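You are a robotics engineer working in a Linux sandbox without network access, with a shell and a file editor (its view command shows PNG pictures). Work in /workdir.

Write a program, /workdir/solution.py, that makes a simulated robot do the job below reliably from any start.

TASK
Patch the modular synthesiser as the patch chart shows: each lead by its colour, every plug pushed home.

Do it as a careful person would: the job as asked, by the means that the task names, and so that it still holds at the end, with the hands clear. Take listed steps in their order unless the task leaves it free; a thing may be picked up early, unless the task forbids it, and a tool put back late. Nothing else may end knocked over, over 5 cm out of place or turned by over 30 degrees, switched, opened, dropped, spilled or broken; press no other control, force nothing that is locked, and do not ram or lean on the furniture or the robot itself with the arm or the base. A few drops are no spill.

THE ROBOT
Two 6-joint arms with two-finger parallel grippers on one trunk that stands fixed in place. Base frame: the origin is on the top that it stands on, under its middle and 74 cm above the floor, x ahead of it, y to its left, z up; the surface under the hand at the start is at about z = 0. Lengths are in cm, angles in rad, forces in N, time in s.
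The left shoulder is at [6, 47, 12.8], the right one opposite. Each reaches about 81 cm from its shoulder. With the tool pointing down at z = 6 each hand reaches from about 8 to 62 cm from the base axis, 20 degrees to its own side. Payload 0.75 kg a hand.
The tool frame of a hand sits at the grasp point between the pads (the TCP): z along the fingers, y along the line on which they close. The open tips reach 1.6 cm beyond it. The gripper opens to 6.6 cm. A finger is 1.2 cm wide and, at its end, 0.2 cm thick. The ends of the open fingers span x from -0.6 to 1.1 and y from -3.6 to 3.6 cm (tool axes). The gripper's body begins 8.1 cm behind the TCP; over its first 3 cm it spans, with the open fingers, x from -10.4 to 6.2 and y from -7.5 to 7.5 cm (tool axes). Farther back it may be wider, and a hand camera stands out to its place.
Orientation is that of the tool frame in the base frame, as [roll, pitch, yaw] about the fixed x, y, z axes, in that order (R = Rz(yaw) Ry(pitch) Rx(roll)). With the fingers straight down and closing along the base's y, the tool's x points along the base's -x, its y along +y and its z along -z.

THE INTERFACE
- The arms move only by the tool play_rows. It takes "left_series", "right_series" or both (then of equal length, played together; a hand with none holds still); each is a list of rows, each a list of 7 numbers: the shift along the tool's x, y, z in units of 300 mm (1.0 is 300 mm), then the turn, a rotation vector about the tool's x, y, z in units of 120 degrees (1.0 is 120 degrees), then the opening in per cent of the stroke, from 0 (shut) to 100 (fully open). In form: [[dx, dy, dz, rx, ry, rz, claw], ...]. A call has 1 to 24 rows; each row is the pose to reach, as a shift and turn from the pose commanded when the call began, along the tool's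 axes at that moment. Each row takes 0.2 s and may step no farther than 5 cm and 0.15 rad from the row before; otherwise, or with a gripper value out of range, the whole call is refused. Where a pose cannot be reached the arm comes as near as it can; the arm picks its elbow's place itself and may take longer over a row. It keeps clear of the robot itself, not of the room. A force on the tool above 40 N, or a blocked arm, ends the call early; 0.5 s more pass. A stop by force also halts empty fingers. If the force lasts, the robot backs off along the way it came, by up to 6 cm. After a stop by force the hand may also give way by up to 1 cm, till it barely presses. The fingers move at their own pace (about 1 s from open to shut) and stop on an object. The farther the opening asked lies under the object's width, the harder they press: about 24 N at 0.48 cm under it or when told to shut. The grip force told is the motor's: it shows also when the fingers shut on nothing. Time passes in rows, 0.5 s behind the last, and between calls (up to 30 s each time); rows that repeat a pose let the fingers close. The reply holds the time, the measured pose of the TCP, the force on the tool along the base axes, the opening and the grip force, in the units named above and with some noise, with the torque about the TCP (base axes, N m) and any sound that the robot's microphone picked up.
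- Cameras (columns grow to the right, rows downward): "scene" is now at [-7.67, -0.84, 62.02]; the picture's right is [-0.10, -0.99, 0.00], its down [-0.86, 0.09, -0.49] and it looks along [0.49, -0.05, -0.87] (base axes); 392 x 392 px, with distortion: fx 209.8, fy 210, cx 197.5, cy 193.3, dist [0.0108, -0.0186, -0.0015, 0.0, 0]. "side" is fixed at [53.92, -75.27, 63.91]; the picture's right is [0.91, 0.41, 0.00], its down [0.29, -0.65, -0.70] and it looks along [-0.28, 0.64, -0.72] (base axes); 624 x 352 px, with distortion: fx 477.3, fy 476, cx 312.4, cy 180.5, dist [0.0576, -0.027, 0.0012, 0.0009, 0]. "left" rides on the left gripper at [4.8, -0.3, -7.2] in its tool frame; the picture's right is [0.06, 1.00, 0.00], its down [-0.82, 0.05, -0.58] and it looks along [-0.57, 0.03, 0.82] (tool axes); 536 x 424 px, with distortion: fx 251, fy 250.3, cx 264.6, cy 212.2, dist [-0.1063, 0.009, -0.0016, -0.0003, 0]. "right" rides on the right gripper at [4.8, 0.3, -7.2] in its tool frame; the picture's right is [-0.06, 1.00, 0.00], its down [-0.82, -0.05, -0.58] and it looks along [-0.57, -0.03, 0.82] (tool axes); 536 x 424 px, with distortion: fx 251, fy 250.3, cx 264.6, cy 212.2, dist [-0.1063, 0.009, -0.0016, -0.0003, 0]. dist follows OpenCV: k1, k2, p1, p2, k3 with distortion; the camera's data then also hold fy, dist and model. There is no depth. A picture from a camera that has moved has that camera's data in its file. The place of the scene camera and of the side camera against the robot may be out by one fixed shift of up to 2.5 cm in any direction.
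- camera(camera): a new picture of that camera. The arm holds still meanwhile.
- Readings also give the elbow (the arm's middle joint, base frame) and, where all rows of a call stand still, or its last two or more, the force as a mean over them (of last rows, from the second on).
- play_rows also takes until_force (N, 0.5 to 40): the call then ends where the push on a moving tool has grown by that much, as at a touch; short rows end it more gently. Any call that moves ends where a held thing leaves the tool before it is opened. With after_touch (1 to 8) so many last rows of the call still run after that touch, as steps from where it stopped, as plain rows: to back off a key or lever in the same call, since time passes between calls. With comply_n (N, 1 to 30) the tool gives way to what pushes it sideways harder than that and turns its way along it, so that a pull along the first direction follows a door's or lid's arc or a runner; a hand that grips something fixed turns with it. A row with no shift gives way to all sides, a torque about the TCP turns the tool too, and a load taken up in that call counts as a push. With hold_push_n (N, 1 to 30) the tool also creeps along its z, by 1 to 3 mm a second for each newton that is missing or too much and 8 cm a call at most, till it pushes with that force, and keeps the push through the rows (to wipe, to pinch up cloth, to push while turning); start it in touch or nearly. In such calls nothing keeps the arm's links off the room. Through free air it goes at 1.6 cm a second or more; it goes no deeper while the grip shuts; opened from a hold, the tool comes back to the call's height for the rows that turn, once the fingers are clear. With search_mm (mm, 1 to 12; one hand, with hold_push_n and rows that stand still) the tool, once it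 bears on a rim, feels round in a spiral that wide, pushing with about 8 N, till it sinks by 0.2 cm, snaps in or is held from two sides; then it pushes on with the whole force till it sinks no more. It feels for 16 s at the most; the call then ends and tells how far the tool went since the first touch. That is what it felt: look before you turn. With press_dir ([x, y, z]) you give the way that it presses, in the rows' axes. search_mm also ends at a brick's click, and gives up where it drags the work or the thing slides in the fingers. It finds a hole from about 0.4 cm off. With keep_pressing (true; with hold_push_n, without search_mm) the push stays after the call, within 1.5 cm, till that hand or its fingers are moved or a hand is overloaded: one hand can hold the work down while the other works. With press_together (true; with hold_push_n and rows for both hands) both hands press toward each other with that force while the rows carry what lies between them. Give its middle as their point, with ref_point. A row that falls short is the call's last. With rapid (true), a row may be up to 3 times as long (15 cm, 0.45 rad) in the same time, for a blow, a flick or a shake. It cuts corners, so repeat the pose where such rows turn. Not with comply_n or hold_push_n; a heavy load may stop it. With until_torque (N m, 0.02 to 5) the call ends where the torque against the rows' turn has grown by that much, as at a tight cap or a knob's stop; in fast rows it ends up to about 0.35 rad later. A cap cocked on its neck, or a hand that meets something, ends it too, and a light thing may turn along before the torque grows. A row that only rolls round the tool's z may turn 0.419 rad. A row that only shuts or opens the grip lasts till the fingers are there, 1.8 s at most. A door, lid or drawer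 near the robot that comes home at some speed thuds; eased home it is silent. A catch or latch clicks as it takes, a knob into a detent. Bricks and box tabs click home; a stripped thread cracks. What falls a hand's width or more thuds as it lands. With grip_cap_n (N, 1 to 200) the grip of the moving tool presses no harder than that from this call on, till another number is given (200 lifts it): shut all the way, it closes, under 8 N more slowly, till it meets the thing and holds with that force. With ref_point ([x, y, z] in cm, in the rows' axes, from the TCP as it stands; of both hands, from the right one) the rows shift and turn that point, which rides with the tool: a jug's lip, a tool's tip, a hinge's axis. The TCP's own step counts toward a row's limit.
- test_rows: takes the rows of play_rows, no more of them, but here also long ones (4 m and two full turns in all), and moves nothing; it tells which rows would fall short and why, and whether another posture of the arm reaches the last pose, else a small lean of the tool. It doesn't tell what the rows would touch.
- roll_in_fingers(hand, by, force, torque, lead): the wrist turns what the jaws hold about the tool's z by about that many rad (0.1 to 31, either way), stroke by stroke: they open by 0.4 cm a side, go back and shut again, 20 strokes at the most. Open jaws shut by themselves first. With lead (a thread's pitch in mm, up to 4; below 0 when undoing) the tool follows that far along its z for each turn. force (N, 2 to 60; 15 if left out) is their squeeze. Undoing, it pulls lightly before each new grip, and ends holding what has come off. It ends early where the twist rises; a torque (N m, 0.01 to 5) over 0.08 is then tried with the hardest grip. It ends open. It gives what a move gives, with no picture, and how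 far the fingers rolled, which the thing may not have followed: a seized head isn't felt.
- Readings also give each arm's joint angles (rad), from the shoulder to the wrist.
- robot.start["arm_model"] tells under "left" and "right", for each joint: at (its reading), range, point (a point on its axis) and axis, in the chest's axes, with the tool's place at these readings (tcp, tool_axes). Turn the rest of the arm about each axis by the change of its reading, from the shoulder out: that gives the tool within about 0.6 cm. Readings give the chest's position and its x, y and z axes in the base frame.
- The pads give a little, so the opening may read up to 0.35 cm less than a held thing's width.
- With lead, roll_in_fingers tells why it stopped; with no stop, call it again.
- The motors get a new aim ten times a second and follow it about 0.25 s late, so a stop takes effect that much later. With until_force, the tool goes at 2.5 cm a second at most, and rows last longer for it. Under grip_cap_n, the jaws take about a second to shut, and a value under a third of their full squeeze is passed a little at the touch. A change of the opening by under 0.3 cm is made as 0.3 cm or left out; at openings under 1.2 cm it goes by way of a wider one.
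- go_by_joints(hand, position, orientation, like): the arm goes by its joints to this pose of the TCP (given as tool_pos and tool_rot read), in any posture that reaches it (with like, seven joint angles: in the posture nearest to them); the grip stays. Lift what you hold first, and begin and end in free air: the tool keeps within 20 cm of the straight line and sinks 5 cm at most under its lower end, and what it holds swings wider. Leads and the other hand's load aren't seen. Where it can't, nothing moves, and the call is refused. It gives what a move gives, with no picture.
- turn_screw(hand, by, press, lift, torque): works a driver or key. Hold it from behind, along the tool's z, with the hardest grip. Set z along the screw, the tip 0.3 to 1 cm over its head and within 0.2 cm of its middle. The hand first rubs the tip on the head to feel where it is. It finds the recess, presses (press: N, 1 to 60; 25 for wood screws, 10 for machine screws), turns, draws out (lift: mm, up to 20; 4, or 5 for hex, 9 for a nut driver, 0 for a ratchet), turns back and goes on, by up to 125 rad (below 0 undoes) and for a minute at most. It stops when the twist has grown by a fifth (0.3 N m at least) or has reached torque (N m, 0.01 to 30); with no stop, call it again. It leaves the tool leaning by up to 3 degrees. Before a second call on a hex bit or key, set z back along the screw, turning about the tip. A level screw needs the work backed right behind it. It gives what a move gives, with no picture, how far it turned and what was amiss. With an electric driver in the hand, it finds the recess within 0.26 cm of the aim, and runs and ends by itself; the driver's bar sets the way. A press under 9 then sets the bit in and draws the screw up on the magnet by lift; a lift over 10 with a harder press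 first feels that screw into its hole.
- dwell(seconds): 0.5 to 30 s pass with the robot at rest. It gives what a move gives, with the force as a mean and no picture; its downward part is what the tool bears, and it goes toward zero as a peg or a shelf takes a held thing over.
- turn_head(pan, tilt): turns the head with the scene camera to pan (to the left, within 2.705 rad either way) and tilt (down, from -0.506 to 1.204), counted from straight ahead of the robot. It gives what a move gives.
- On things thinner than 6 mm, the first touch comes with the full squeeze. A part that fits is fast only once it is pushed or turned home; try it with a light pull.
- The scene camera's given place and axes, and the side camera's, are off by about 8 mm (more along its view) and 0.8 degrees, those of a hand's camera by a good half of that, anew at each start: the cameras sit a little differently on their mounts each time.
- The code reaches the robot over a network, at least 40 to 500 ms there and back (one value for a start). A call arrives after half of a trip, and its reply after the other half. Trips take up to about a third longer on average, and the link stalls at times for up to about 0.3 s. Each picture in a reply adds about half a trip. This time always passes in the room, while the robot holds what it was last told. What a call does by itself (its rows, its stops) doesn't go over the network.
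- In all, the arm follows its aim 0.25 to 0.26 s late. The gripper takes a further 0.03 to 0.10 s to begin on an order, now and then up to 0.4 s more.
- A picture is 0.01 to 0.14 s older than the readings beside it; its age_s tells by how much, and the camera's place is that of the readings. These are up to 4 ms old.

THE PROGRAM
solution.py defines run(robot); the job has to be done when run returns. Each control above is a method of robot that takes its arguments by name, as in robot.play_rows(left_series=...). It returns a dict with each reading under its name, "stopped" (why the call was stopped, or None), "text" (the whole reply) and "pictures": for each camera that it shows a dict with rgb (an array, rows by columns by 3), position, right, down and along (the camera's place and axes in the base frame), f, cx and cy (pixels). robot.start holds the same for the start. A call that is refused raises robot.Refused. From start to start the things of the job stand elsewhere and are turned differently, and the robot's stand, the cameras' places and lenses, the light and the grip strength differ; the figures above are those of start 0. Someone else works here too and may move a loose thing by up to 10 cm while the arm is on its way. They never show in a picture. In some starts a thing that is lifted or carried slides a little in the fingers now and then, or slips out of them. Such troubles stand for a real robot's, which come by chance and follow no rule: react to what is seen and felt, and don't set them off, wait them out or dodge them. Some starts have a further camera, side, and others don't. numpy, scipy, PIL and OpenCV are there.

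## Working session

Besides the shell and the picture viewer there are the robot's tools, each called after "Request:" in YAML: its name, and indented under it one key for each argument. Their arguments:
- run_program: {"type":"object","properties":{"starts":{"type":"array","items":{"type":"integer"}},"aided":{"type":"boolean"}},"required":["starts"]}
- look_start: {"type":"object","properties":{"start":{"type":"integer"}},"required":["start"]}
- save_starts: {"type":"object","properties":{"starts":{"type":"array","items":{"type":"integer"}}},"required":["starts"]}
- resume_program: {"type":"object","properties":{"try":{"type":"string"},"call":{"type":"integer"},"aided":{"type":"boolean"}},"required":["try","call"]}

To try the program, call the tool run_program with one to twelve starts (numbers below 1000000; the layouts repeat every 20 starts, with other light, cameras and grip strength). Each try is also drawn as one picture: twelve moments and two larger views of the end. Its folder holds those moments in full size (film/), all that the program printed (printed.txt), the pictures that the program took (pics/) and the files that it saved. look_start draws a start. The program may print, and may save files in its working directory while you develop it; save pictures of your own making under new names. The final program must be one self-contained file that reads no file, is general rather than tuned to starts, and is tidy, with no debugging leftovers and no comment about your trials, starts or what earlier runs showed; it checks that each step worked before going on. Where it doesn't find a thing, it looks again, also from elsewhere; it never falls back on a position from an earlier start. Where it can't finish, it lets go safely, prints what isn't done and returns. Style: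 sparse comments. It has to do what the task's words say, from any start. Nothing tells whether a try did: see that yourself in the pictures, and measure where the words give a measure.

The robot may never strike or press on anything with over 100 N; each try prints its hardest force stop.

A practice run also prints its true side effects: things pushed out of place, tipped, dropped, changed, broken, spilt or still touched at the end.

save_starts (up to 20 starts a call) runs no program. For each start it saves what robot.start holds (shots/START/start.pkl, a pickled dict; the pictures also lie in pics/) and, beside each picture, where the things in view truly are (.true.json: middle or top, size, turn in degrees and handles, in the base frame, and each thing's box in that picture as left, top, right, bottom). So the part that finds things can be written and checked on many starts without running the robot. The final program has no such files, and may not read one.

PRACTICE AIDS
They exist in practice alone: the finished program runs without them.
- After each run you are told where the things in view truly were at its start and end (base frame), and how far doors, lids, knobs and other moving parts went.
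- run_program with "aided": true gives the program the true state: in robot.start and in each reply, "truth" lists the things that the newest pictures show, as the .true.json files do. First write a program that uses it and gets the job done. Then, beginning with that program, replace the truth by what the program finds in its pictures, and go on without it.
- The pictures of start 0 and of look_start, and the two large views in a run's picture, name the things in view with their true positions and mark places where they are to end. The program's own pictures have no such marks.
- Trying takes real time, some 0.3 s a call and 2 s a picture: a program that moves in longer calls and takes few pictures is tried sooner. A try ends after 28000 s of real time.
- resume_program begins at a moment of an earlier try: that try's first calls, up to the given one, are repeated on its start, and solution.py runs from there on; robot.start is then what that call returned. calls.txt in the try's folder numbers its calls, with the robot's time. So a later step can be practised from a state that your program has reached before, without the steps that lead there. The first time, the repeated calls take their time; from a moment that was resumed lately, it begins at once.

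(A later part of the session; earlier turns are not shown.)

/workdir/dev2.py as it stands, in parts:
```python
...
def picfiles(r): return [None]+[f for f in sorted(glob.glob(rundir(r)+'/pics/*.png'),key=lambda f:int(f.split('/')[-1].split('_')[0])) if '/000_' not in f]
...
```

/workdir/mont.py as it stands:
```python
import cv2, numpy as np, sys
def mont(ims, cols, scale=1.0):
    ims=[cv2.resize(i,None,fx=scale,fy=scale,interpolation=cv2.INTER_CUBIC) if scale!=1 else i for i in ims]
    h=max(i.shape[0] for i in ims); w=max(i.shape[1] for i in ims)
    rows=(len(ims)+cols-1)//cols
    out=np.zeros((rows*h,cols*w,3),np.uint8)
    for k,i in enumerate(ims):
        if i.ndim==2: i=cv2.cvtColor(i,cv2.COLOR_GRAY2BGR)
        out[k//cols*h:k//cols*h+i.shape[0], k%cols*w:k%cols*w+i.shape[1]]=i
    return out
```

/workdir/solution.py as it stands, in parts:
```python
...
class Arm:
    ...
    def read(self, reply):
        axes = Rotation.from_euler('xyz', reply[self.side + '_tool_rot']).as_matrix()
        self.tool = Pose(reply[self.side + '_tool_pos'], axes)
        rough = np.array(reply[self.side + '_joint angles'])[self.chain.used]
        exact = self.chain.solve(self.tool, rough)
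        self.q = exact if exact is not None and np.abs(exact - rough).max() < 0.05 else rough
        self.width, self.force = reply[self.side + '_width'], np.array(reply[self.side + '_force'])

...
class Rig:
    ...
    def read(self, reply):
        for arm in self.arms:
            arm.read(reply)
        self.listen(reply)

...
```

Request:
run_program:
  starts: [321,328,329,330,331,332,333,335,337,338,341,324]

```text
start 321: the program ran to its end; ended at 935 s after 613 calls; force stops 0; side effects: none; picture: runs/038_start321/film.png
truly, at the start (base frame, cm): red synth lead middle [40.8, 23.0, 0.2]; red plug middle [33.0, 21.4, 0.5], turned 115.0 degrees; red plug middle [34.6, 18.1, 0.5], turned 115.0 degrees; yellow synth lead middle [19.8, -18.8, 0.2]; yellow plug middle [12.2, -20.9, 0.5], turned 119.0 degrees; yellow plug middle [13.9, -24.1, 0.5], turned 119.0 degrees; blue synth lead middle [32.4, 20.8, 0.6]; blue plug middle [24.9, 22.9, 0.5], turned 86.0 degrees; blue plug middle [24.6, 19.3, 0.5], turned 86.0 degrees; green synth lead middle [47.2, -33.1, 0.2]; green plug middle [42.7, -29.3, 0.5], turned 73.0 degrees; green plug middle [41.6, -32.7, 0.5], turned 73.0 degrees; purple synth lead middle [57.2, 17.1, 0.2]; purple plug middle [49.4, 18.1, 0.5], turned 96.0 degrees; purple plug middle [49.7, 14.5, 0.5], turned 95.0 degrees; modular synthesiser middle [32.6, -3.9, 3.1], turned -102.0 degrees
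truly, at the end (base frame, cm): red synth lead middle [38.2, 5.9, 12.1]; red plug middle [35.4, 8.5, 6.1], turned 89.0 degrees; red plug middle [34.3, 3.5, 6.1], turned 99.0 degrees; yellow synth lead middle [31.6, 5.3, 12.3]; yellow plug middle [33.3, -1.4, 6.1], turned -172.0 degrees; yellow plug middle [31.3, 9.4, 6.1], turned 22.0 degrees; blue synth lead middle [34.0, -0.5, 10.8]; blue plug middle [30.2, 4.4, 6.1], turned -29.0 degrees; blue plug middle [32.2, -6.4, 6.1], turned -163.0 degrees; green synth lead middle [31.6, -8.6, 11.8]; green plug middle [28.1, -5.5, 6.1], turned 76.0 degrees; green plug middle [31.1, -11.4, 6.1], turned 98.0 degrees; purple synth lead middle [27.3, -5.3, 13.1]; purple plug middle [27.0, -10.5, 6.1], turned 171.0 degrees; purple plug middle [29.2, -0.6, 6.1], turned 42.0 degrees; teal block middle [37.1, -47.8, 3.8], turned -93.0 degrees
Setback: the hanging plug was missed.
All leads are patched.

start 328: the program ran to its end; ended at 808 s after 580 calls; force stops 0; side effects: none; picture: runs/038_start328/film.png
truly, at the start (base frame, cm): red synth lead middle [21.0, 21.7, 0.2]; red plug middle [13.7, 18.5, 0.5], turned 127.0 degrees; red plug middle [15.9, 15.6, 0.5], turned 127.0 degrees; yellow synth lead middle [22.3, -21.7, 0.2]; yellow plug middle [14.4, -21.4, 0.5], turned 101.0 degrees; yellow plug middle [15.1, -24.9, 0.5], turned 101.0 degrees; blue synth lead middle [34.9, 32.0, 0.2]; blue plug middle [27.4, 29.6, 0.5], turned 121.0 degrees; blue plug middle [29.2, 26.5, 0.5], turned 121.0 degrees; green synth lead middle [42.2, -32.4, 0.2]; green plug middle [35.2, -28.9, 0.5], turned 86.0 degrees; green plug middle [35.0, -32.5, 0.5], turned 86.0 degrees; purple synth lead middle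 [56.2, 16.0, 0.2]; purple plug middle [48.8, 18.6, 0.5], turned 84.0 degrees; purple plug middle [48.4, 15.0, 0.5], turned 84.0 degrees; modular synthesiser middle [32.9, -1.2, 3.1], turned -89.0 degrees
truly, at the end (base frame, cm): red synth lead middle [32.5, 9.1, 13.7]; red plug middle [32.9, 6.4, 6.1], turned -173.0 degrees; red plug middle [32.8, 11.5, 6.1], turned 24.0 degrees; yellow synth lead middle [29.4, 6.0, 12.8]; yellow plug middle [33.0, 1.3, 6.1], turned 139.0 degrees; yellow plug middle [28.6, 11.4, 6.1], turned 4.0 degrees; blue synth lead middle [30.5, 0.8, 13.2]; blue plug middle [33.0, -3.8, 6.1], turned 180.0 degrees; blue plug middle [28.7, 6.3, 6.1], turned 26.0 degrees; green synth lead middle [28.6, -7.6, 11.2]; green plug middle [33.1, -8.9, 6.1], turned 119.0 degrees; green plug middle [28.8, -3.8, 6.1], turned -30.0 degrees; purple synth lead middle [30.3, -3.7, 13.1]; purple plug middle [28.8, 1.2, 6.1], turned 106.0 degrees; purple plug middle [28.9, -8.9, 6.1], turned 100.0 degrees; teal block middle [37.1, -47.8, 3.8], turned -93.0 degrees
All leads are patched.

start 329: the program ran to its end; ended at 771 s after 568 calls; force stops 0; side effects: none; picture: runs/038_start329/film.png
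truly, at the start (base frame, cm): red synth lead middle [23.6, 15.5, 0.2]; red plug middle [15.7, 16.2, 0.5], turned 99.0 degrees; red plug middle [16.3, 12.7, 0.5], turned 99.0 degrees; yellow synth lead middle [36.2, -25.9, 0.2]; yellow plug middle [28.5, -24.0, 0.5], turned 89.0 degrees; yellow plug middle [28.5, -27.6, 0.5], turned 89.0 degrees; blue synth lead middle [28.1, 32.2, 0.2]; blue plug middle [20.3, 30.9, 0.5], turned 113.0 degrees; blue plug middle [21.7, 27.5, 0.5], turned 113.0 degrees; green synth lead middle [39.7, -37.4, 0.2]; green plug middle [31.9, -36.4, 0.5], turned 96.0 degrees; green plug middle [32.2, -39.9, 0.5], turned 96.0 degrees; purple synth lead middle [58.1, 16.7, 0.2]; purple plug middle [50.6, 19.4, 0.5], turned 83.0 degrees; purple plug middle [50.2, 15.8, 0.5], turned 83.0 degrees; modular synthesiser middle [34.5, -3.9, 3.1], turned -92.0 degrees
truly, at the end (base frame, cm): red synth lead middle [38.3, 6.6, 11.8]; red plug middle [35.0, 8.7, 6.1], turned 111.0 degrees; red plug middle [34.9, 3.7, 6.1], turned 100.0 degrees; yellow synth lead middle [33.3, 3.8, 13.3]; yellow plug middle [30.8, 8.9, 6.1], turned 80.0 degrees; yellow plug middle [34.7, -1.4, 6.1], turned 83.0 degrees; blue synth lead middle [32.1, -1.8, 13.2]; blue plug middle [34.5, -6.5, 6.1], turned -167.0 degrees; blue plug middle [30.7, 3.8, 6.1], turned 58.0 degrees; green synth lead middle [32.5, -9.3, 13.6]; green plug middle [34.3, -11.6, 6.1], turned 155.0 degrees; green plug middle [30.3, -6.3, 6.1], turned -5.0 degrees; purple synth lead middle [31.2, -6.1, 13.3]; purple plug middle [30.5, -1.3, 6.1], turned 110.0 degrees; purple plug middle [30.2, -11.4, 6.1], turned 87.0 degrees; teal block middle [37.1, -47.8, 3.8], turned -93.0 degrees
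All leads are patched.

start 330: the program ran to its end; ended at 787 s after 575 calls; force stops 0; side effects: none; picture: runs/038_start330/film.png
truly, at the start (base frame, cm): red synth lead middle [19.5, 20.1, 0.3]; red plug middle [11.5, 19.7, 0.5], turned 106.0 degrees; red plug middle [12.5, 16.3, 0.5], turned 106.0 degrees; yellow synth lead middle [34.5, -15.9, 0.3]; yellow plug middle [27.1, -18.6, 0.5], turned 123.0 degrees; yellow plug middle [29.1, -21.6, 0.5], turned 123.0 degrees; blue synth lead middle [43.2, 34.3, 0.2]; blue plug middle [37.2, 39.4, 0.5], turned 63.0 degrees; blue plug middle [35.6, 36.2, 0.5], turned 62.0 degrees; green synth lead middle [40.3, -26.7, 0.2]; green plug middle [32.5, -25.8, 0.5], turned 96.0 degrees; green plug middle [32.9, -29.4, 0.5], turned 96.0 degrees; purple synth lead middle [52.3, 22.3, 0.2]; purple plug middle [45.7, 26.6, 0.5], turned 70.0 degrees; purple plug middle [44.5, 23.2, 0.5], turned 70.0 degrees; modular synthesiser middle [31.2, 3.6, 3.1], turned -85.0 degrees
truly, at the end (base frame, cm): red synth lead middle [30.0, 14.0, 13.7]; red plug middle [30.2, 16.2, 6.1], turned 115.0 degrees; red plug middle [30.6, 11.1, 6.1], turned 60.0 degrees; yellow synth lead middle [28.1, 11.1, 13.3]; yellow plug middle [26.0, 15.8, 6.1], turned 151.0 degrees; yellow plug middle [31.1, 6.1, 6.1], turned 71.0 degrees; blue synth lead middle [28.5, 4.4, 10.2]; blue plug middle [31.5, 1.0, 6.1], turned 175.0 degrees; blue plug middle [26.4, 10.8, 6.1], turned 66.0 degrees; green synth lead middle [29.7, -2.2, 13.4]; green plug middle [32.0, -4.0, 6.1], turned 125.0 degrees; green plug middle [27.3, 0.7, 6.1], turned 5.0 degrees; purple synth lead middle [28.1, 1.0, 13.3]; purple plug middle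 [26.9, 5.7, 6.1], turned 115.0 degrees; purple plug middle [27.8, -4.4, 6.1], turned 85.0 degrees; teal block middle [37.1, -42.8, 3.8], turned -93.0 degrees
All leads are patched.

start 331: the program ran to its end; ended at 886 s after 593 calls; force stops 0; side effects: none; picture: runs/038_start331/film.png
truly, at the start (base frame, cm): red synth lead middle [26.9, 25.4, 0.2]; red plug middle [19.5, 28.1, 0.5], turned 83.0 degrees; red plug middle [19.0, 24.6, 0.5], turned 83.0 degrees; yellow synth lead middle [24.8, -12.0, 0.2]; yellow plug middle [18.5, -7.4, 0.5], turned 67.0 degrees; yellow plug middle [17.0, -10.7, 0.5], turned 67.0 degrees; blue synth lead middle [47.1, 33.2, 0.2]; blue plug middle [39.3, 34.5, 0.5], turned 94.0 degrees; blue plug middle [39.5, 30.9, 0.5], turned 94.0 degrees; green synth lead middle [31.1, -30.1, 0.2]; green plug middle [23.5, -28.1, 0.5], turned 88.0 degrees; green plug middle [23.4, -31.7, 0.5], turned 88.0 degrees; purple synth lead middle [53.5, 26.8, 0.2]; purple plug middle [45.6, 26.8, 0.5], turned 103.0 degrees; purple plug middle [46.3, 23.3, 0.5], turned 103.0 degrees; modular synthesiser middle [36.1, 3.0, 3.1], turned -87.0 degrees
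truly, at the end (base frame, cm): red synth lead middle [36.4, 13.4, 13.7]; red plug middle [35.9, 10.6, 6.1], turned -167.0 degrees; red plug middle [35.6, 15.7, 6.1], turned 47.0 degrees; yellow synth lead middle [33.4, 9.6, 12.9]; yellow plug middle [36.1, 5.5, 6.1], turned 180.0 degrees; yellow plug middle [31.4, 15.5, 6.1], turned -3.0 degrees; blue synth lead middle [33.8, 5.6, 13.4]; blue plug middle [31.7, 10.4, 6.1], turned 104.0 degrees; blue plug middle [36.3, 0.5, 6.1], turned 101.0 degrees; green synth lead middle [36.9, -1.6, 12.6]; green plug middle [32.1, 0.3, 6.1], turned 86.0 degrees; green plug middle [36.6, -4.6, 6.1], turned 66.0 degrees; purple synth lead middle [34.2, 0.3, 12.8]; purple plug middle [31.9, 5.3, 6.1], turned 106.0 degrees; purple plug middle [32.4, -4.8, 6.1], turned 100.0 degrees; teal block middle [37.1, -42.8, 3.8], turned -93.0 degrees
All leads are patched.

start 332: the program ran to its end; ended at 825 s after 579 calls; force stops 0; side effects: none; picture: runs/038_start332/film.png
truly, at the start (base frame, cm): red synth lead middle [33.9, 18.3, 0.2]; red plug middle [26.6, 21.4, 0.5], turned 80.0 degrees; red plug middle [26.0, 17.9, 0.5], turned 80.0 degrees; yellow synth lead middle [18.6, -19.3, 0.2]; yellow plug middle [10.7, -21.0, 0.5], turned 129.0 degrees; yellow plug middle [13.0, -23.8, 0.5], turned 129.0 degrees; blue synth lead middle [51.2, 31.4, 0.2]; blue plug middle [43.3, 31.3, 0.5], turned 104.0 degrees; blue plug middle [44.1, 27.8, 0.5], turned 104.0 degrees; green synth lead middle [35.1, -29.9, 0.2]; green plug middle [27.3, -28.8, 0.5], turned 95.0 degrees; green plug middle [27.6, -32.4, 0.5], turned 95.0 degrees; purple synth lead middle [56.2, 16.7, 0.2]; purple plug middle [49.5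, 20.9, 0.5], turned 71.0 degrees; purple plug middle [48.3, 17.5, 0.5], turned 71.0 degrees; modular synthesiser middle [30.6, -2.9, 3.1], turned -113.0 degrees
truly, at the end (base frame, cm): red synth lead middle [37.6, 5.9, 12.5]; red plug middle [35.6, 8.8, 6.1], turned 85.0 degrees; red plug middle [33.7, 4.1, 6.1], turned 95.0 degrees; yellow synth lead middle [31.3, 5.4, 13.2]; yellow plug middle [31.7, -0.6, 6.1], turned 128.0 degrees; yellow plug middle [31.8, 10.4, 6.1], turned -60.0 degrees; blue synth lead middle [30.3, 0.0, 13.3]; blue plug middle [29.8, 5.7, 6.1], turned 84.0 degrees; blue plug middle [29.7, -5.3, 6.1], turned 78.0 degrees; green synth lead middle [24.7, -8.8, 10.5]; green plug middle [27.8, -9.9, 6.1], turned 106.0 degrees; green plug middle [25.9, -3.7, 6.1], turned -7.0 degrees; purple synth lead middle [27.6, -4.0, 13.0]; purple plug middle [27.8, 1.0, 6.1], turned 91.0 degrees; purple plug middle [23.9, -8.3, 6.1], turned 96.0 degrees; teal block middle [37.1, -47.8, 3.8], turned -93.0 degrees
Setback: the plug is not home.
All leads are patched.

start 333: the program ran to its end; ended at 829 s after 610 calls; force stops 0; side effects: none; picture: runs/038_start333/film.png
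truly, at the start (base frame, cm): red synth lead middle [33.2, 24.2, 0.2]; red plug middle [25.3, 24.8, 0.5], turned 100.0 degrees; red plug middle [25.9, 21.2, 0.5], turned 100.0 degrees; yellow synth lead middle [27.0, -16.8, 0.2]; yellow plug middle [19.6, -14.2, 0.5], turned 84.0 degrees; yellow plug middle [19.2, -17.8, 0.5], turned 84.0 degrees; blue synth lead middle [36.3, 29.4, 0.2]; blue plug middle [28.6, 31.5, 0.5], turned 88.0 degrees; blue plug middle [28.5, 27.9, 0.5], turned 88.0 degrees; green synth lead middle [38.5, -33.3, 0.2]; green plug middle [30.8, -31.4, 0.5], turned 89.0 degrees; green plug middle [30.8, -35.0, 0.5], turned 89.0 degrees; purple synth lead middle [50.6, 17.9, 0.2]; purple plug middle [43.3, 21.0, 0.5], turned 80.0 degrees; purple plug middle [42.7, 17.4, 0.5], turned 80.0 degrees; modular synthesiser middle [36.6, -3.4, 3.1], turned -98.0 degrees
truly, at the end (base frame, cm): red synth lead middle [38.1, 6.7, 13.8]; red plug middle [37.5, 4.4, 6.1], turned 167.0 degrees; red plug middle [38.5, 9.4, 6.1], turned 43.0 degrees; yellow synth lead middle [34.3, 4.7, 7.9]; yellow plug middle [36.6, -0.6, 6.1], turned 127.0 degrees; yellow plug middle [34.3, 10.1, 6.1], turned 37.0 degrees; blue synth lead middle [34.0, -0.6, 13.2]; blue plug middle [35.7, -5.6, 6.1], turned 165.0 degrees; blue plug middle [33.4, 5.1, 6.1], turned 17.0 degrees; green synth lead middle [35.7, -7.8, 12.7]; green plug middle [31.5, -4.8, 6.1], turned 70.0 degrees; green plug middle [34.7, -10.6, 6.1], turned 59.0 degrees; purple synth lead middle [32.6, -4.7, 13.3]; purple plug middle [32.5, 0.1, 6.1], turned 103.0 degrees; purple plug middle [30.6, -9.8, 6.1], turned 59.0 degrees; teal block middle [37.1, -47.8, 3.8], turned -93.0 degrees
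All leads are patched.

start 335: the program ran to its end; ended at 933 s after 596 calls; force stops 0; side effects: none; picture: runs/038_start335/film.png
truly, at the start (base frame, cm): red synth lead middle [25.0, 9.7, 0.2]; red plug middle [18.4, 14.1, 0.5], turned 70.0 degrees; red plug middle [17.2, 10.7, 0.5], turned 70.0 degrees; yellow synth lead middle [21.4, -21.4, 0.2]; yellow plug middle [15.1, -16.5, 0.5], turned 65.0 degrees; yellow plug middle [13.6, -19.8, 0.5], turned 65.0 degrees; blue synth lead middle [36.9, 26.2, 0.2]; blue plug middle [29.4, 28.7, 0.5], turned 85.0 degrees; blue plug middle [29.1, 25.1, 0.5], turned 85.0 degrees; green synth lead middle [34.3, -36.0, 0.2]; green plug middle [28.3, -30.8, 0.5], turned 62.0 degrees; green plug middle [26.7, -34.0, 0.5], turned 62.0 degrees; purple synth lead middle [51.6, 22.1, 0.2]; purple plug middle [43.7, 22.5, 0.5], turned 100.0 degrees; purple plug middle [44.3, 18.9, 0.5], turned 100.0 degrees; modular synthesiser middle [35.7, -3.9, 3.1], turned -78.0 degrees
truly, at the end (base frame, cm): red synth lead middle [32.2, 4.7, 8.7]; red plug middle [34.1, 3.5, 6.1], turned 145.0 degrees; red plug middle [33.0, 8.5, 6.1], turned 50.0 degrees; yellow synth lead middle [31.7, 3.0, 13.3]; yellow plug middle [28.9, 7.6, 6.1], turned 117.0 degrees; yellow plug middle [35.2, -1.4, 6.1], turned 90.0 degrees; blue synth lead middle [32.9, -3.4, 10.3]; blue plug middle [36.3, -6.4, 6.1], turned -179.0 degrees; blue plug middle [30.0, 2.6, 6.1], turned 64.0 degrees; green synth lead middle [33.0, -11.5, 8.5]; green plug middle [37.3, -11.4, 6.1], turned 127.0 degrees; green plug middle [32.1, -7.3, 6.1], turned 8.0 degrees; purple synth lead middle [34.4, -6.5, 12.6]; purple plug middle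 [31.1, -2.3, 6.1], turned 121.0 degrees; purple plug middle [33.2, -12.2, 6.1], turned 88.0 degrees; teal block middle [37.1, -47.8, 3.8], turned -93.0 degrees
Setback: the plug is not home.
All leads are patched.

start 337: the program ran to its end; ended at 752 s after 540 calls; force stops 0; side effects: none; picture: runs/038_start337/film.png
truly, at the start (base frame, cm): red synth lead middle [20.1, 14.1, 0.2]; red plug middle [15.2, 20.4, 0.5], turned 52.0 degrees; red plug middle [13.0, 17.5, 0.5], turned 52.0 degrees; yellow synth lead middle [19.3, -21.1, 0.2]; yellow plug middle [14.4, -14.9, 0.5], turned 51.0 degrees; yellow plug middle [12.1, -17.7, 0.5], turned 51.0 degrees; blue synth lead middle [46.1, 34.3, 0.2]; blue plug middle [38.2, 33.2, 0.5], turned 112.0 degrees; blue plug middle [39.6, 29.8, 0.5], turned 112.0 degrees; green synth lead middle [30.2, -35.5, 0.2]; green plug middle [22.9, -32.5, 0.5], turned 81.0 degrees; green plug middle [22.3, -36.0, 0.5], turned 81.0 degrees; purple synth lead middle [48.9, 20.3, 0.2]; purple plug middle [41.0, 20.1, 0.5], turned 104.0 degrees; purple plug middle [41.9, 16.6, 0.5], turned 104.0 degrees; modular synthesiser middle [29.1, -3.1, 3.1], turned -93.0 degrees
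truly, at the end (base frame, cm): red synth lead middle [31.1, 5.9, 13.2]; red plug middle [29.5, 4.5, 6.1], turned 158.0 degrees; red plug middle [29.8, 9.6, 6.1], turned -29.0 degrees; yellow synth lead middle [27.5, 4.8, 13.3]; yellow plug middle [25.6, 9.8, 6.1], turned 96.0 degrees; yellow plug middle [29.2, -0.6, 6.1], turned 65.0 degrees; blue synth lead middle [27.7, -0.5, 13.3]; blue plug middle [25.3, 4.7, 6.1], turned 97.0 degrees; blue plug middle [29.0, -5.6, 6.1], turned 83.0 degrees; green synth lead middle [27.7, -8.0, 13.5]; green plug middle [28.7, -10.7, 6.1], turned 117.0 degrees; green plug middle [24.8, -5.4, 6.1], turned -11.0 degrees; purple synth lead middle [26.5, -5.3, 13.1]; purple plug middle [25.0, -0.4, 6.1], turned 111.0 degrees; purple plug middle [24.5, -10.5, 6.1], turned 84.0 degrees; teal block middle [37.1, -47.8, 3.8], turned -93.0 degrees
All leads are patched.

start 338: the program ran to its end; ended at 818 s after 594 calls; force stops 0; side effects: none; picture: runs/038_start338/film.png
truly, at the start (base frame, cm): red synth lead middle [31.1, 27.0, 0.2]; red plug middle [23.8, 30.2, 0.5], turned 80.0 degrees; red plug middle [23.2, 26.6, 0.5], turned 80.0 degrees; yellow synth lead middle [17.6, -9.7, 0.2]; yellow plug middle [10.1, -7.3, 0.5], turned 85.0 degrees; yellow plug middle [9.8, -10.9, 0.5], turned 85.0 degrees; blue synth lead middle [45.1, 39.1, 0.2]; blue plug middle [37.2, 38.2, 0.5], turned 110.0 degrees; blue plug middle [38.4, 34.8, 0.5], turned 110.0 degrees; green synth lead middle [47.4, -24.0, 0.2]; green plug middle [40.7, -19.9, 0.5], turned 86.0 degrees; green plug middle [40.4, -23.4, 0.5], turned 86.0 degrees; purple synth lead middle [55.8, 11.4, 0.2]; purple plug middle [50.2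, 16.4, 0.5], turned 63.0 degrees; purple plug middle [48.0, 13.7, 0.5], turned 63.0 degrees; modular synthesiser middle [34.3, 2.9, 3.1], turned -88.0 degrees
truly, at the end (base frame, cm): red synth lead middle [32.8, 13.1, 13.5]; red plug middle [34.2, 10.5, 6.1], turned -169.0 degrees; red plug middle [34.0, 15.6, 6.1], turned 23.0 degrees; yellow synth lead middle [32.0, 10.7, 13.3]; yellow plug middle [29.8, 15.5, 6.1], turned 82.0 degrees; yellow plug middle [34.3, 5.5, 6.1], turned 92.0 degrees; blue synth lead middle [30.7, 4.4, 12.7]; blue plug middle [34.5, 0.4, 6.1], turned -178.0 degrees; blue plug middle [30.0, 10.4, 6.1], turned 28.0 degrees; green synth lead middle [34.7, -2.6, 12.8]; green plug middle [30.3, 0.3, 6.1], turned 65.0 degrees; green plug middle [34.7, -4.7, 6.1], turned 93.0 degrees; purple synth lead middle [29.3, 0.5, 13.2]; purple plug middle [30.5, -4.8, 6.1], turned -171.0 degrees; purple plug middle [30.1, 5.3, 6.1], turned 10.0 degrees; teal block middle [37.1, -42.8, 3.8], turned -93.0 degrees
All leads are patched.

start 341: the program ran to its end; ended at 821 s after 613 calls; force stops 0; side effects: none; picture: runs/038_start341/film.png
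truly, at the start (base frame, cm): red synth lead middle [40.8, 23.0, 0.2]; red plug middle [33.0, 21.4, 0.5], turned 115.0 degrees; red plug middle [34.6, 18.1, 0.5], turned 115.0 degrees; yellow synth lead middle [19.8, -18.8, 0.2]; yellow plug middle [12.2, -20.9, 0.5], turned 119.0 degrees; yellow plug middle [13.9, -24.1, 0.5], turned 119.0 degrees; blue synth lead middle [32.4, 20.8, 0.6]; blue plug middle [24.9, 22.9, 0.5], turned 86.0 degrees; blue plug middle [24.6, 19.3, 0.5], turned 86.0 degrees; green synth lead middle [47.2, -33.1, 0.2]; green plug middle [42.7, -29.3, 0.5], turned 73.0 degrees; green plug middle [41.6, -32.7, 0.5], turned 73.0 degrees; purple synth lead middle [57.2, 17.1, 0.2]; purple plug middle [49.4, 18.1, 0.5], turned 96.0 degrees; purple plug middle [49.7, 14.5, 0.5], turned 95.0 degrees; modular synthesiser middle [32.6, -3.9, 3.1], turned -102.0 degrees
truly, at the end (base frame, cm): red synth lead middle [38.4, 5.7, 11.7]; red plug middle [35.4, 8.5, 6.1], turned 77.0 degrees; red plug middle [34.4, 3.5, 6.1], turned 114.0 degrees; yellow synth lead middle [33.0, 5.2, 13.0]; yellow plug middle [33.3, -1.5, 6.1], turned -154.0 degrees; yellow plug middle [31.3, 9.4, 6.1], turned 36.0 degrees; blue synth lead middle [33.2, -1.0, 12.8]; blue plug middle [30.2, 4.4, 6.1], turned 77.0 degrees; blue plug middle [32.2, -6.4, 6.1], turned 98.0 degrees; green synth lead middle [31.3, -8.5, 11.9]; green plug middle [28.1, -5.5, 6.1], turned 116.0 degrees; green plug middle [31.2, -11.4, 6.1], turned 79.0 degrees; purple synth lead middle [26.9, -5.2, 13.0]; purple plug middle [27.1, -10.5, 6.1], turned -175.0 degrees; purple plug middle [29.2, -0.6, 6.1], turned 42.0 degrees; teal block middle [37.1, -47.8, 3.8], turned -93.0 degrees
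Setback: the plug is not home.
All leads are patched.

start 324: the program ran to its end; ended at 865 s after 620 calls; force stops 0; side effects: none; picture: runs/038_start324/film.png
truly, at the start (base frame, cm): red synth lead middle [24.7, 7.4, 0.2]; red plug middle [19.1, 13.0, 0.5], turned 59.0 degrees; red plug middle [17.2, 10.0, 0.5], turned 58.0 degrees; yellow synth lead middle [16.6, -20.0, 0.2]; yellow plug middle [10.6, -14.9, 0.5], turned 62.0 degrees; yellow plug middle [8.9, -18.1, 0.5], turned 62.0 degrees; blue synth lead middle [49.4, 27.9, 0.2]; blue plug middle [41.5, 28.9, 0.5], turned 96.0 degrees; blue plug middle [41.9, 25.3, 0.5], turned 96.0 degrees; green synth lead middle [42.7, -33.5, 0.2]; green plug middle [34.9, -32.1, 0.5], turned 93.0 degrees; green plug middle [35.1, -35.7, 0.5], turned 93.0 degrees; purple synth lead middle [56.7, 13.9, 0.2]; purple plug middle [50.2, 18.5, 0.5], turned 68.0 degrees; purple plug middle [48.8, 15.1, 0.5], turned 68.0 degrees; modular synthesiser middle [32.4, -3.7, 3.1], turned -97.0 degrees
truly, at the end (base frame, cm): red synth lead middle [31.9, 6.2, 12.9]; red plug middle [33.5, 3.8, 6.1], turned 170.0 degrees; red plug middle [34.1, 8.9, 6.1], turned 40.0 degrees; yellow synth lead middle [34.4, 4.5, 11.9]; yellow plug middle [29.9, 9.4, 6.1], turned 83.0 degrees; yellow plug middle [32.9, -1.2, 6.1], turned 79.0 degrees; blue synth lead middle [30.7, -1.4, 13.2]; blue plug middle [32.2, -6.2, 6.1], turned -172.0 degrees; blue plug middle [29.3, 4.4, 6.1], turned 25.0 degrees; green synth lead middle [31.9, -9.4, 12.3]; green plug middle [28.1, -5.7, 6.1], turned 85.0 degrees; green plug middle [31.6, -11.3, 6.1], turned 61.0 degrees; purple synth lead middle [29.9, -5.9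, 13.0]; purple plug middle [28.7, -0.7, 6.1], turned 85.0 degrees; purple plug middle [27.4, -10.7, 6.1], turned 77.0 degrees; teal block middle [37.1, -47.8, 3.8], turned -93.0 degrees
All leads are patched.
```

```bash
cd /workdir && cat > t47.py <<'EOF'
import numpy as np, itertools
D={321:((32.6,-3.9,-102),[35.4,8.5,34.3,3.5, 33.3,-1.4,31.3,9.4, 30.2,4.4,32.2,-6.4, 28.1,-5.5,31.1,-11.4, 27.0,-10.5,29.2,-0.6]),
328:((32.9,-1.2,-89),[32.9,6.4,32.8,11.5, 33.0,1.3,28.6,11.4, 33.0,-3.8,28.7,6.3, 33.1,-8.9,28.8,-3.8, 28.8,1.2,28.9,-8.9]),
329:((34.5,-3.9,-92),[35.0,8.7,34.9,3.7, 30.8,8.9,34.7,-1.4, 34.5,-6.5,30.7,3.8, 34.3,-11.6,30.3,-6.3, 30.5,-1.3,30.2,-11.4]),
330:((31.2,3.6,-85),[30.2,16.2,30.6,11.1, 26.0,15.8,31.1,6.1, 31.5,1.0,26.4,10.8, 32.0,-4.0,27.3,0.7, 26.9,5.7,27.8,-4.4]),
331:((36.1,3.0,-87),[35.9,10.6,35.6,15.7, 36.1,5.5,31.4,15.5, 31.7,10.4,36.3,0.5, 32.1,0.3,36.6,-4.6, 31.9,5.3,32.4,-4.8]),
332:((30.6,-2.9,-113),[35.6,8.8,33.7,4.1, 31.7,-0.6,31.8,10.4, 29.8,5.7,29.7,-5.3, 27.8,-9.9,25.9,-3.7, 27.8,1.0,23.9,-8.3]),
333:((36.6,-3.4,-98),[37.5,4.4,38.5,9.4, 36.6,-0.6,34.3,10.1, 35.7,-5.6,33.4,5.1, 31.5,-4.8,34.7,-10.6, 32.5,0.1,30.6,-9.8]),
335:((35.7,-3.9,-78),[34.1,3.5,33.0,8.5, 28.9,7.6,35.2,-1.4, 36.3,-6.4,30.0,2.6, 37.3,-11.4,32.1,-7.3, 31.1,-2.3,33.2,-12.2]),
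337:((29.1,-3.1,-93),[29.5,4.5,29.8,9.6, 25.6,9.8,29.2,-0.6, 25.3,4.7,29.0,-5.6, 28.7,-10.7,24.8,-5.4, 25.0,-0.4,24.5,-10.5]),
338:((34.3,2.9,-88),[34.2,10.5,34.0,15.6, 29.8,15.5,34.3,5.5, 34.5,0.4,30.0,10.4, 30.3,0.3,34.7,-4.7, 30.5,-4.8,30.1,5.3]),
341:((32.6,-3.9,-102),[35.4,8.5,34.4,3.5, 33.3,-1.5,31.3,9.4, 30.2,4.4,32.2,-6.4, 28.1,-5.5,31.2,-11.4, 27.1,-10.5,29.2,-0.6]),
324:((32.4,-3.7,-97),[33.5,3.8,34.1,8.9, 29.9,9.4,32.9,-1.2, 32.2,-6.2,29.3,4.4, 28.1,-5.7,31.6,-11.3, 28.7,-0.7,27.4,-10.7])}
chart=[((0,0),(1,0)),((0,1),(2,0)),((1,1),(3,0)),((3,1),(4,0)),((2,1),(4,1))]
for s,((x,y,a),P) in D.items():
    a=np.radians(a); R=np.array([[np.cos(a),-np.sin(a)],[np.sin(a),np.cos(a)]]); P=np.reshape(P,(5,2,2))
    worst=0
    for pair,js in zip(P,chart):
        J=np.array([[(i-2.5)*5.08,(0.1,-4.1)[r]] for i,r in js])@R.T+[x,y]
        worst=max(worst,min(np.linalg.norm(pair-J,axis=1).max(),np.linalg.norm(pair[::-1]-J,axis=1).max()))
    print(s,'worst distance from the charted jack at the start pose',round(worst,2))
EOF
python3 t47.py; cmp solution.py runs/038_start324/solution.py && echo same file; python3 - <<'EOF'
exec(open('/workdir/dev2.py').read())
ims=[]
for r in ('038_start335','038_start341'):
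    F=picfiles(r)
    for f in (F[5],F[-2],F[-1]):
        i=cv2.imread(f); i=cv2.rotate(i,cv2.ROTATE_180); ims.append((255*(i/255.)**.8).astype('u1'))
cv2.imwrite('v/a.png',mont(ims,3))
EOF
```

```text
321 worst distance from the charted jack at the start pose 0.09
328 worst distance from the charted jack at the start pose 0.09
329 worst distance from the charted jack at the start pose 0.1
330 worst distance from the charted jack at the start pose 0.11
331 worst distance from the charted jack at the start pose 0.1
332 worst distance from the charted jack at the start pose 0.1
333 worst distance from the charted jack at the start pose 1.05
335 worst distance from the charted jack at the start pose 0.16
337 worst distance from the charted jack at the start pose 0.15
338 worst distance from the charted jack at the start pose 0.08
341 worst distance from the charted jack at the start pose 0.12
324 worst distance from the charted jack at the start pose 0.09
same file
```

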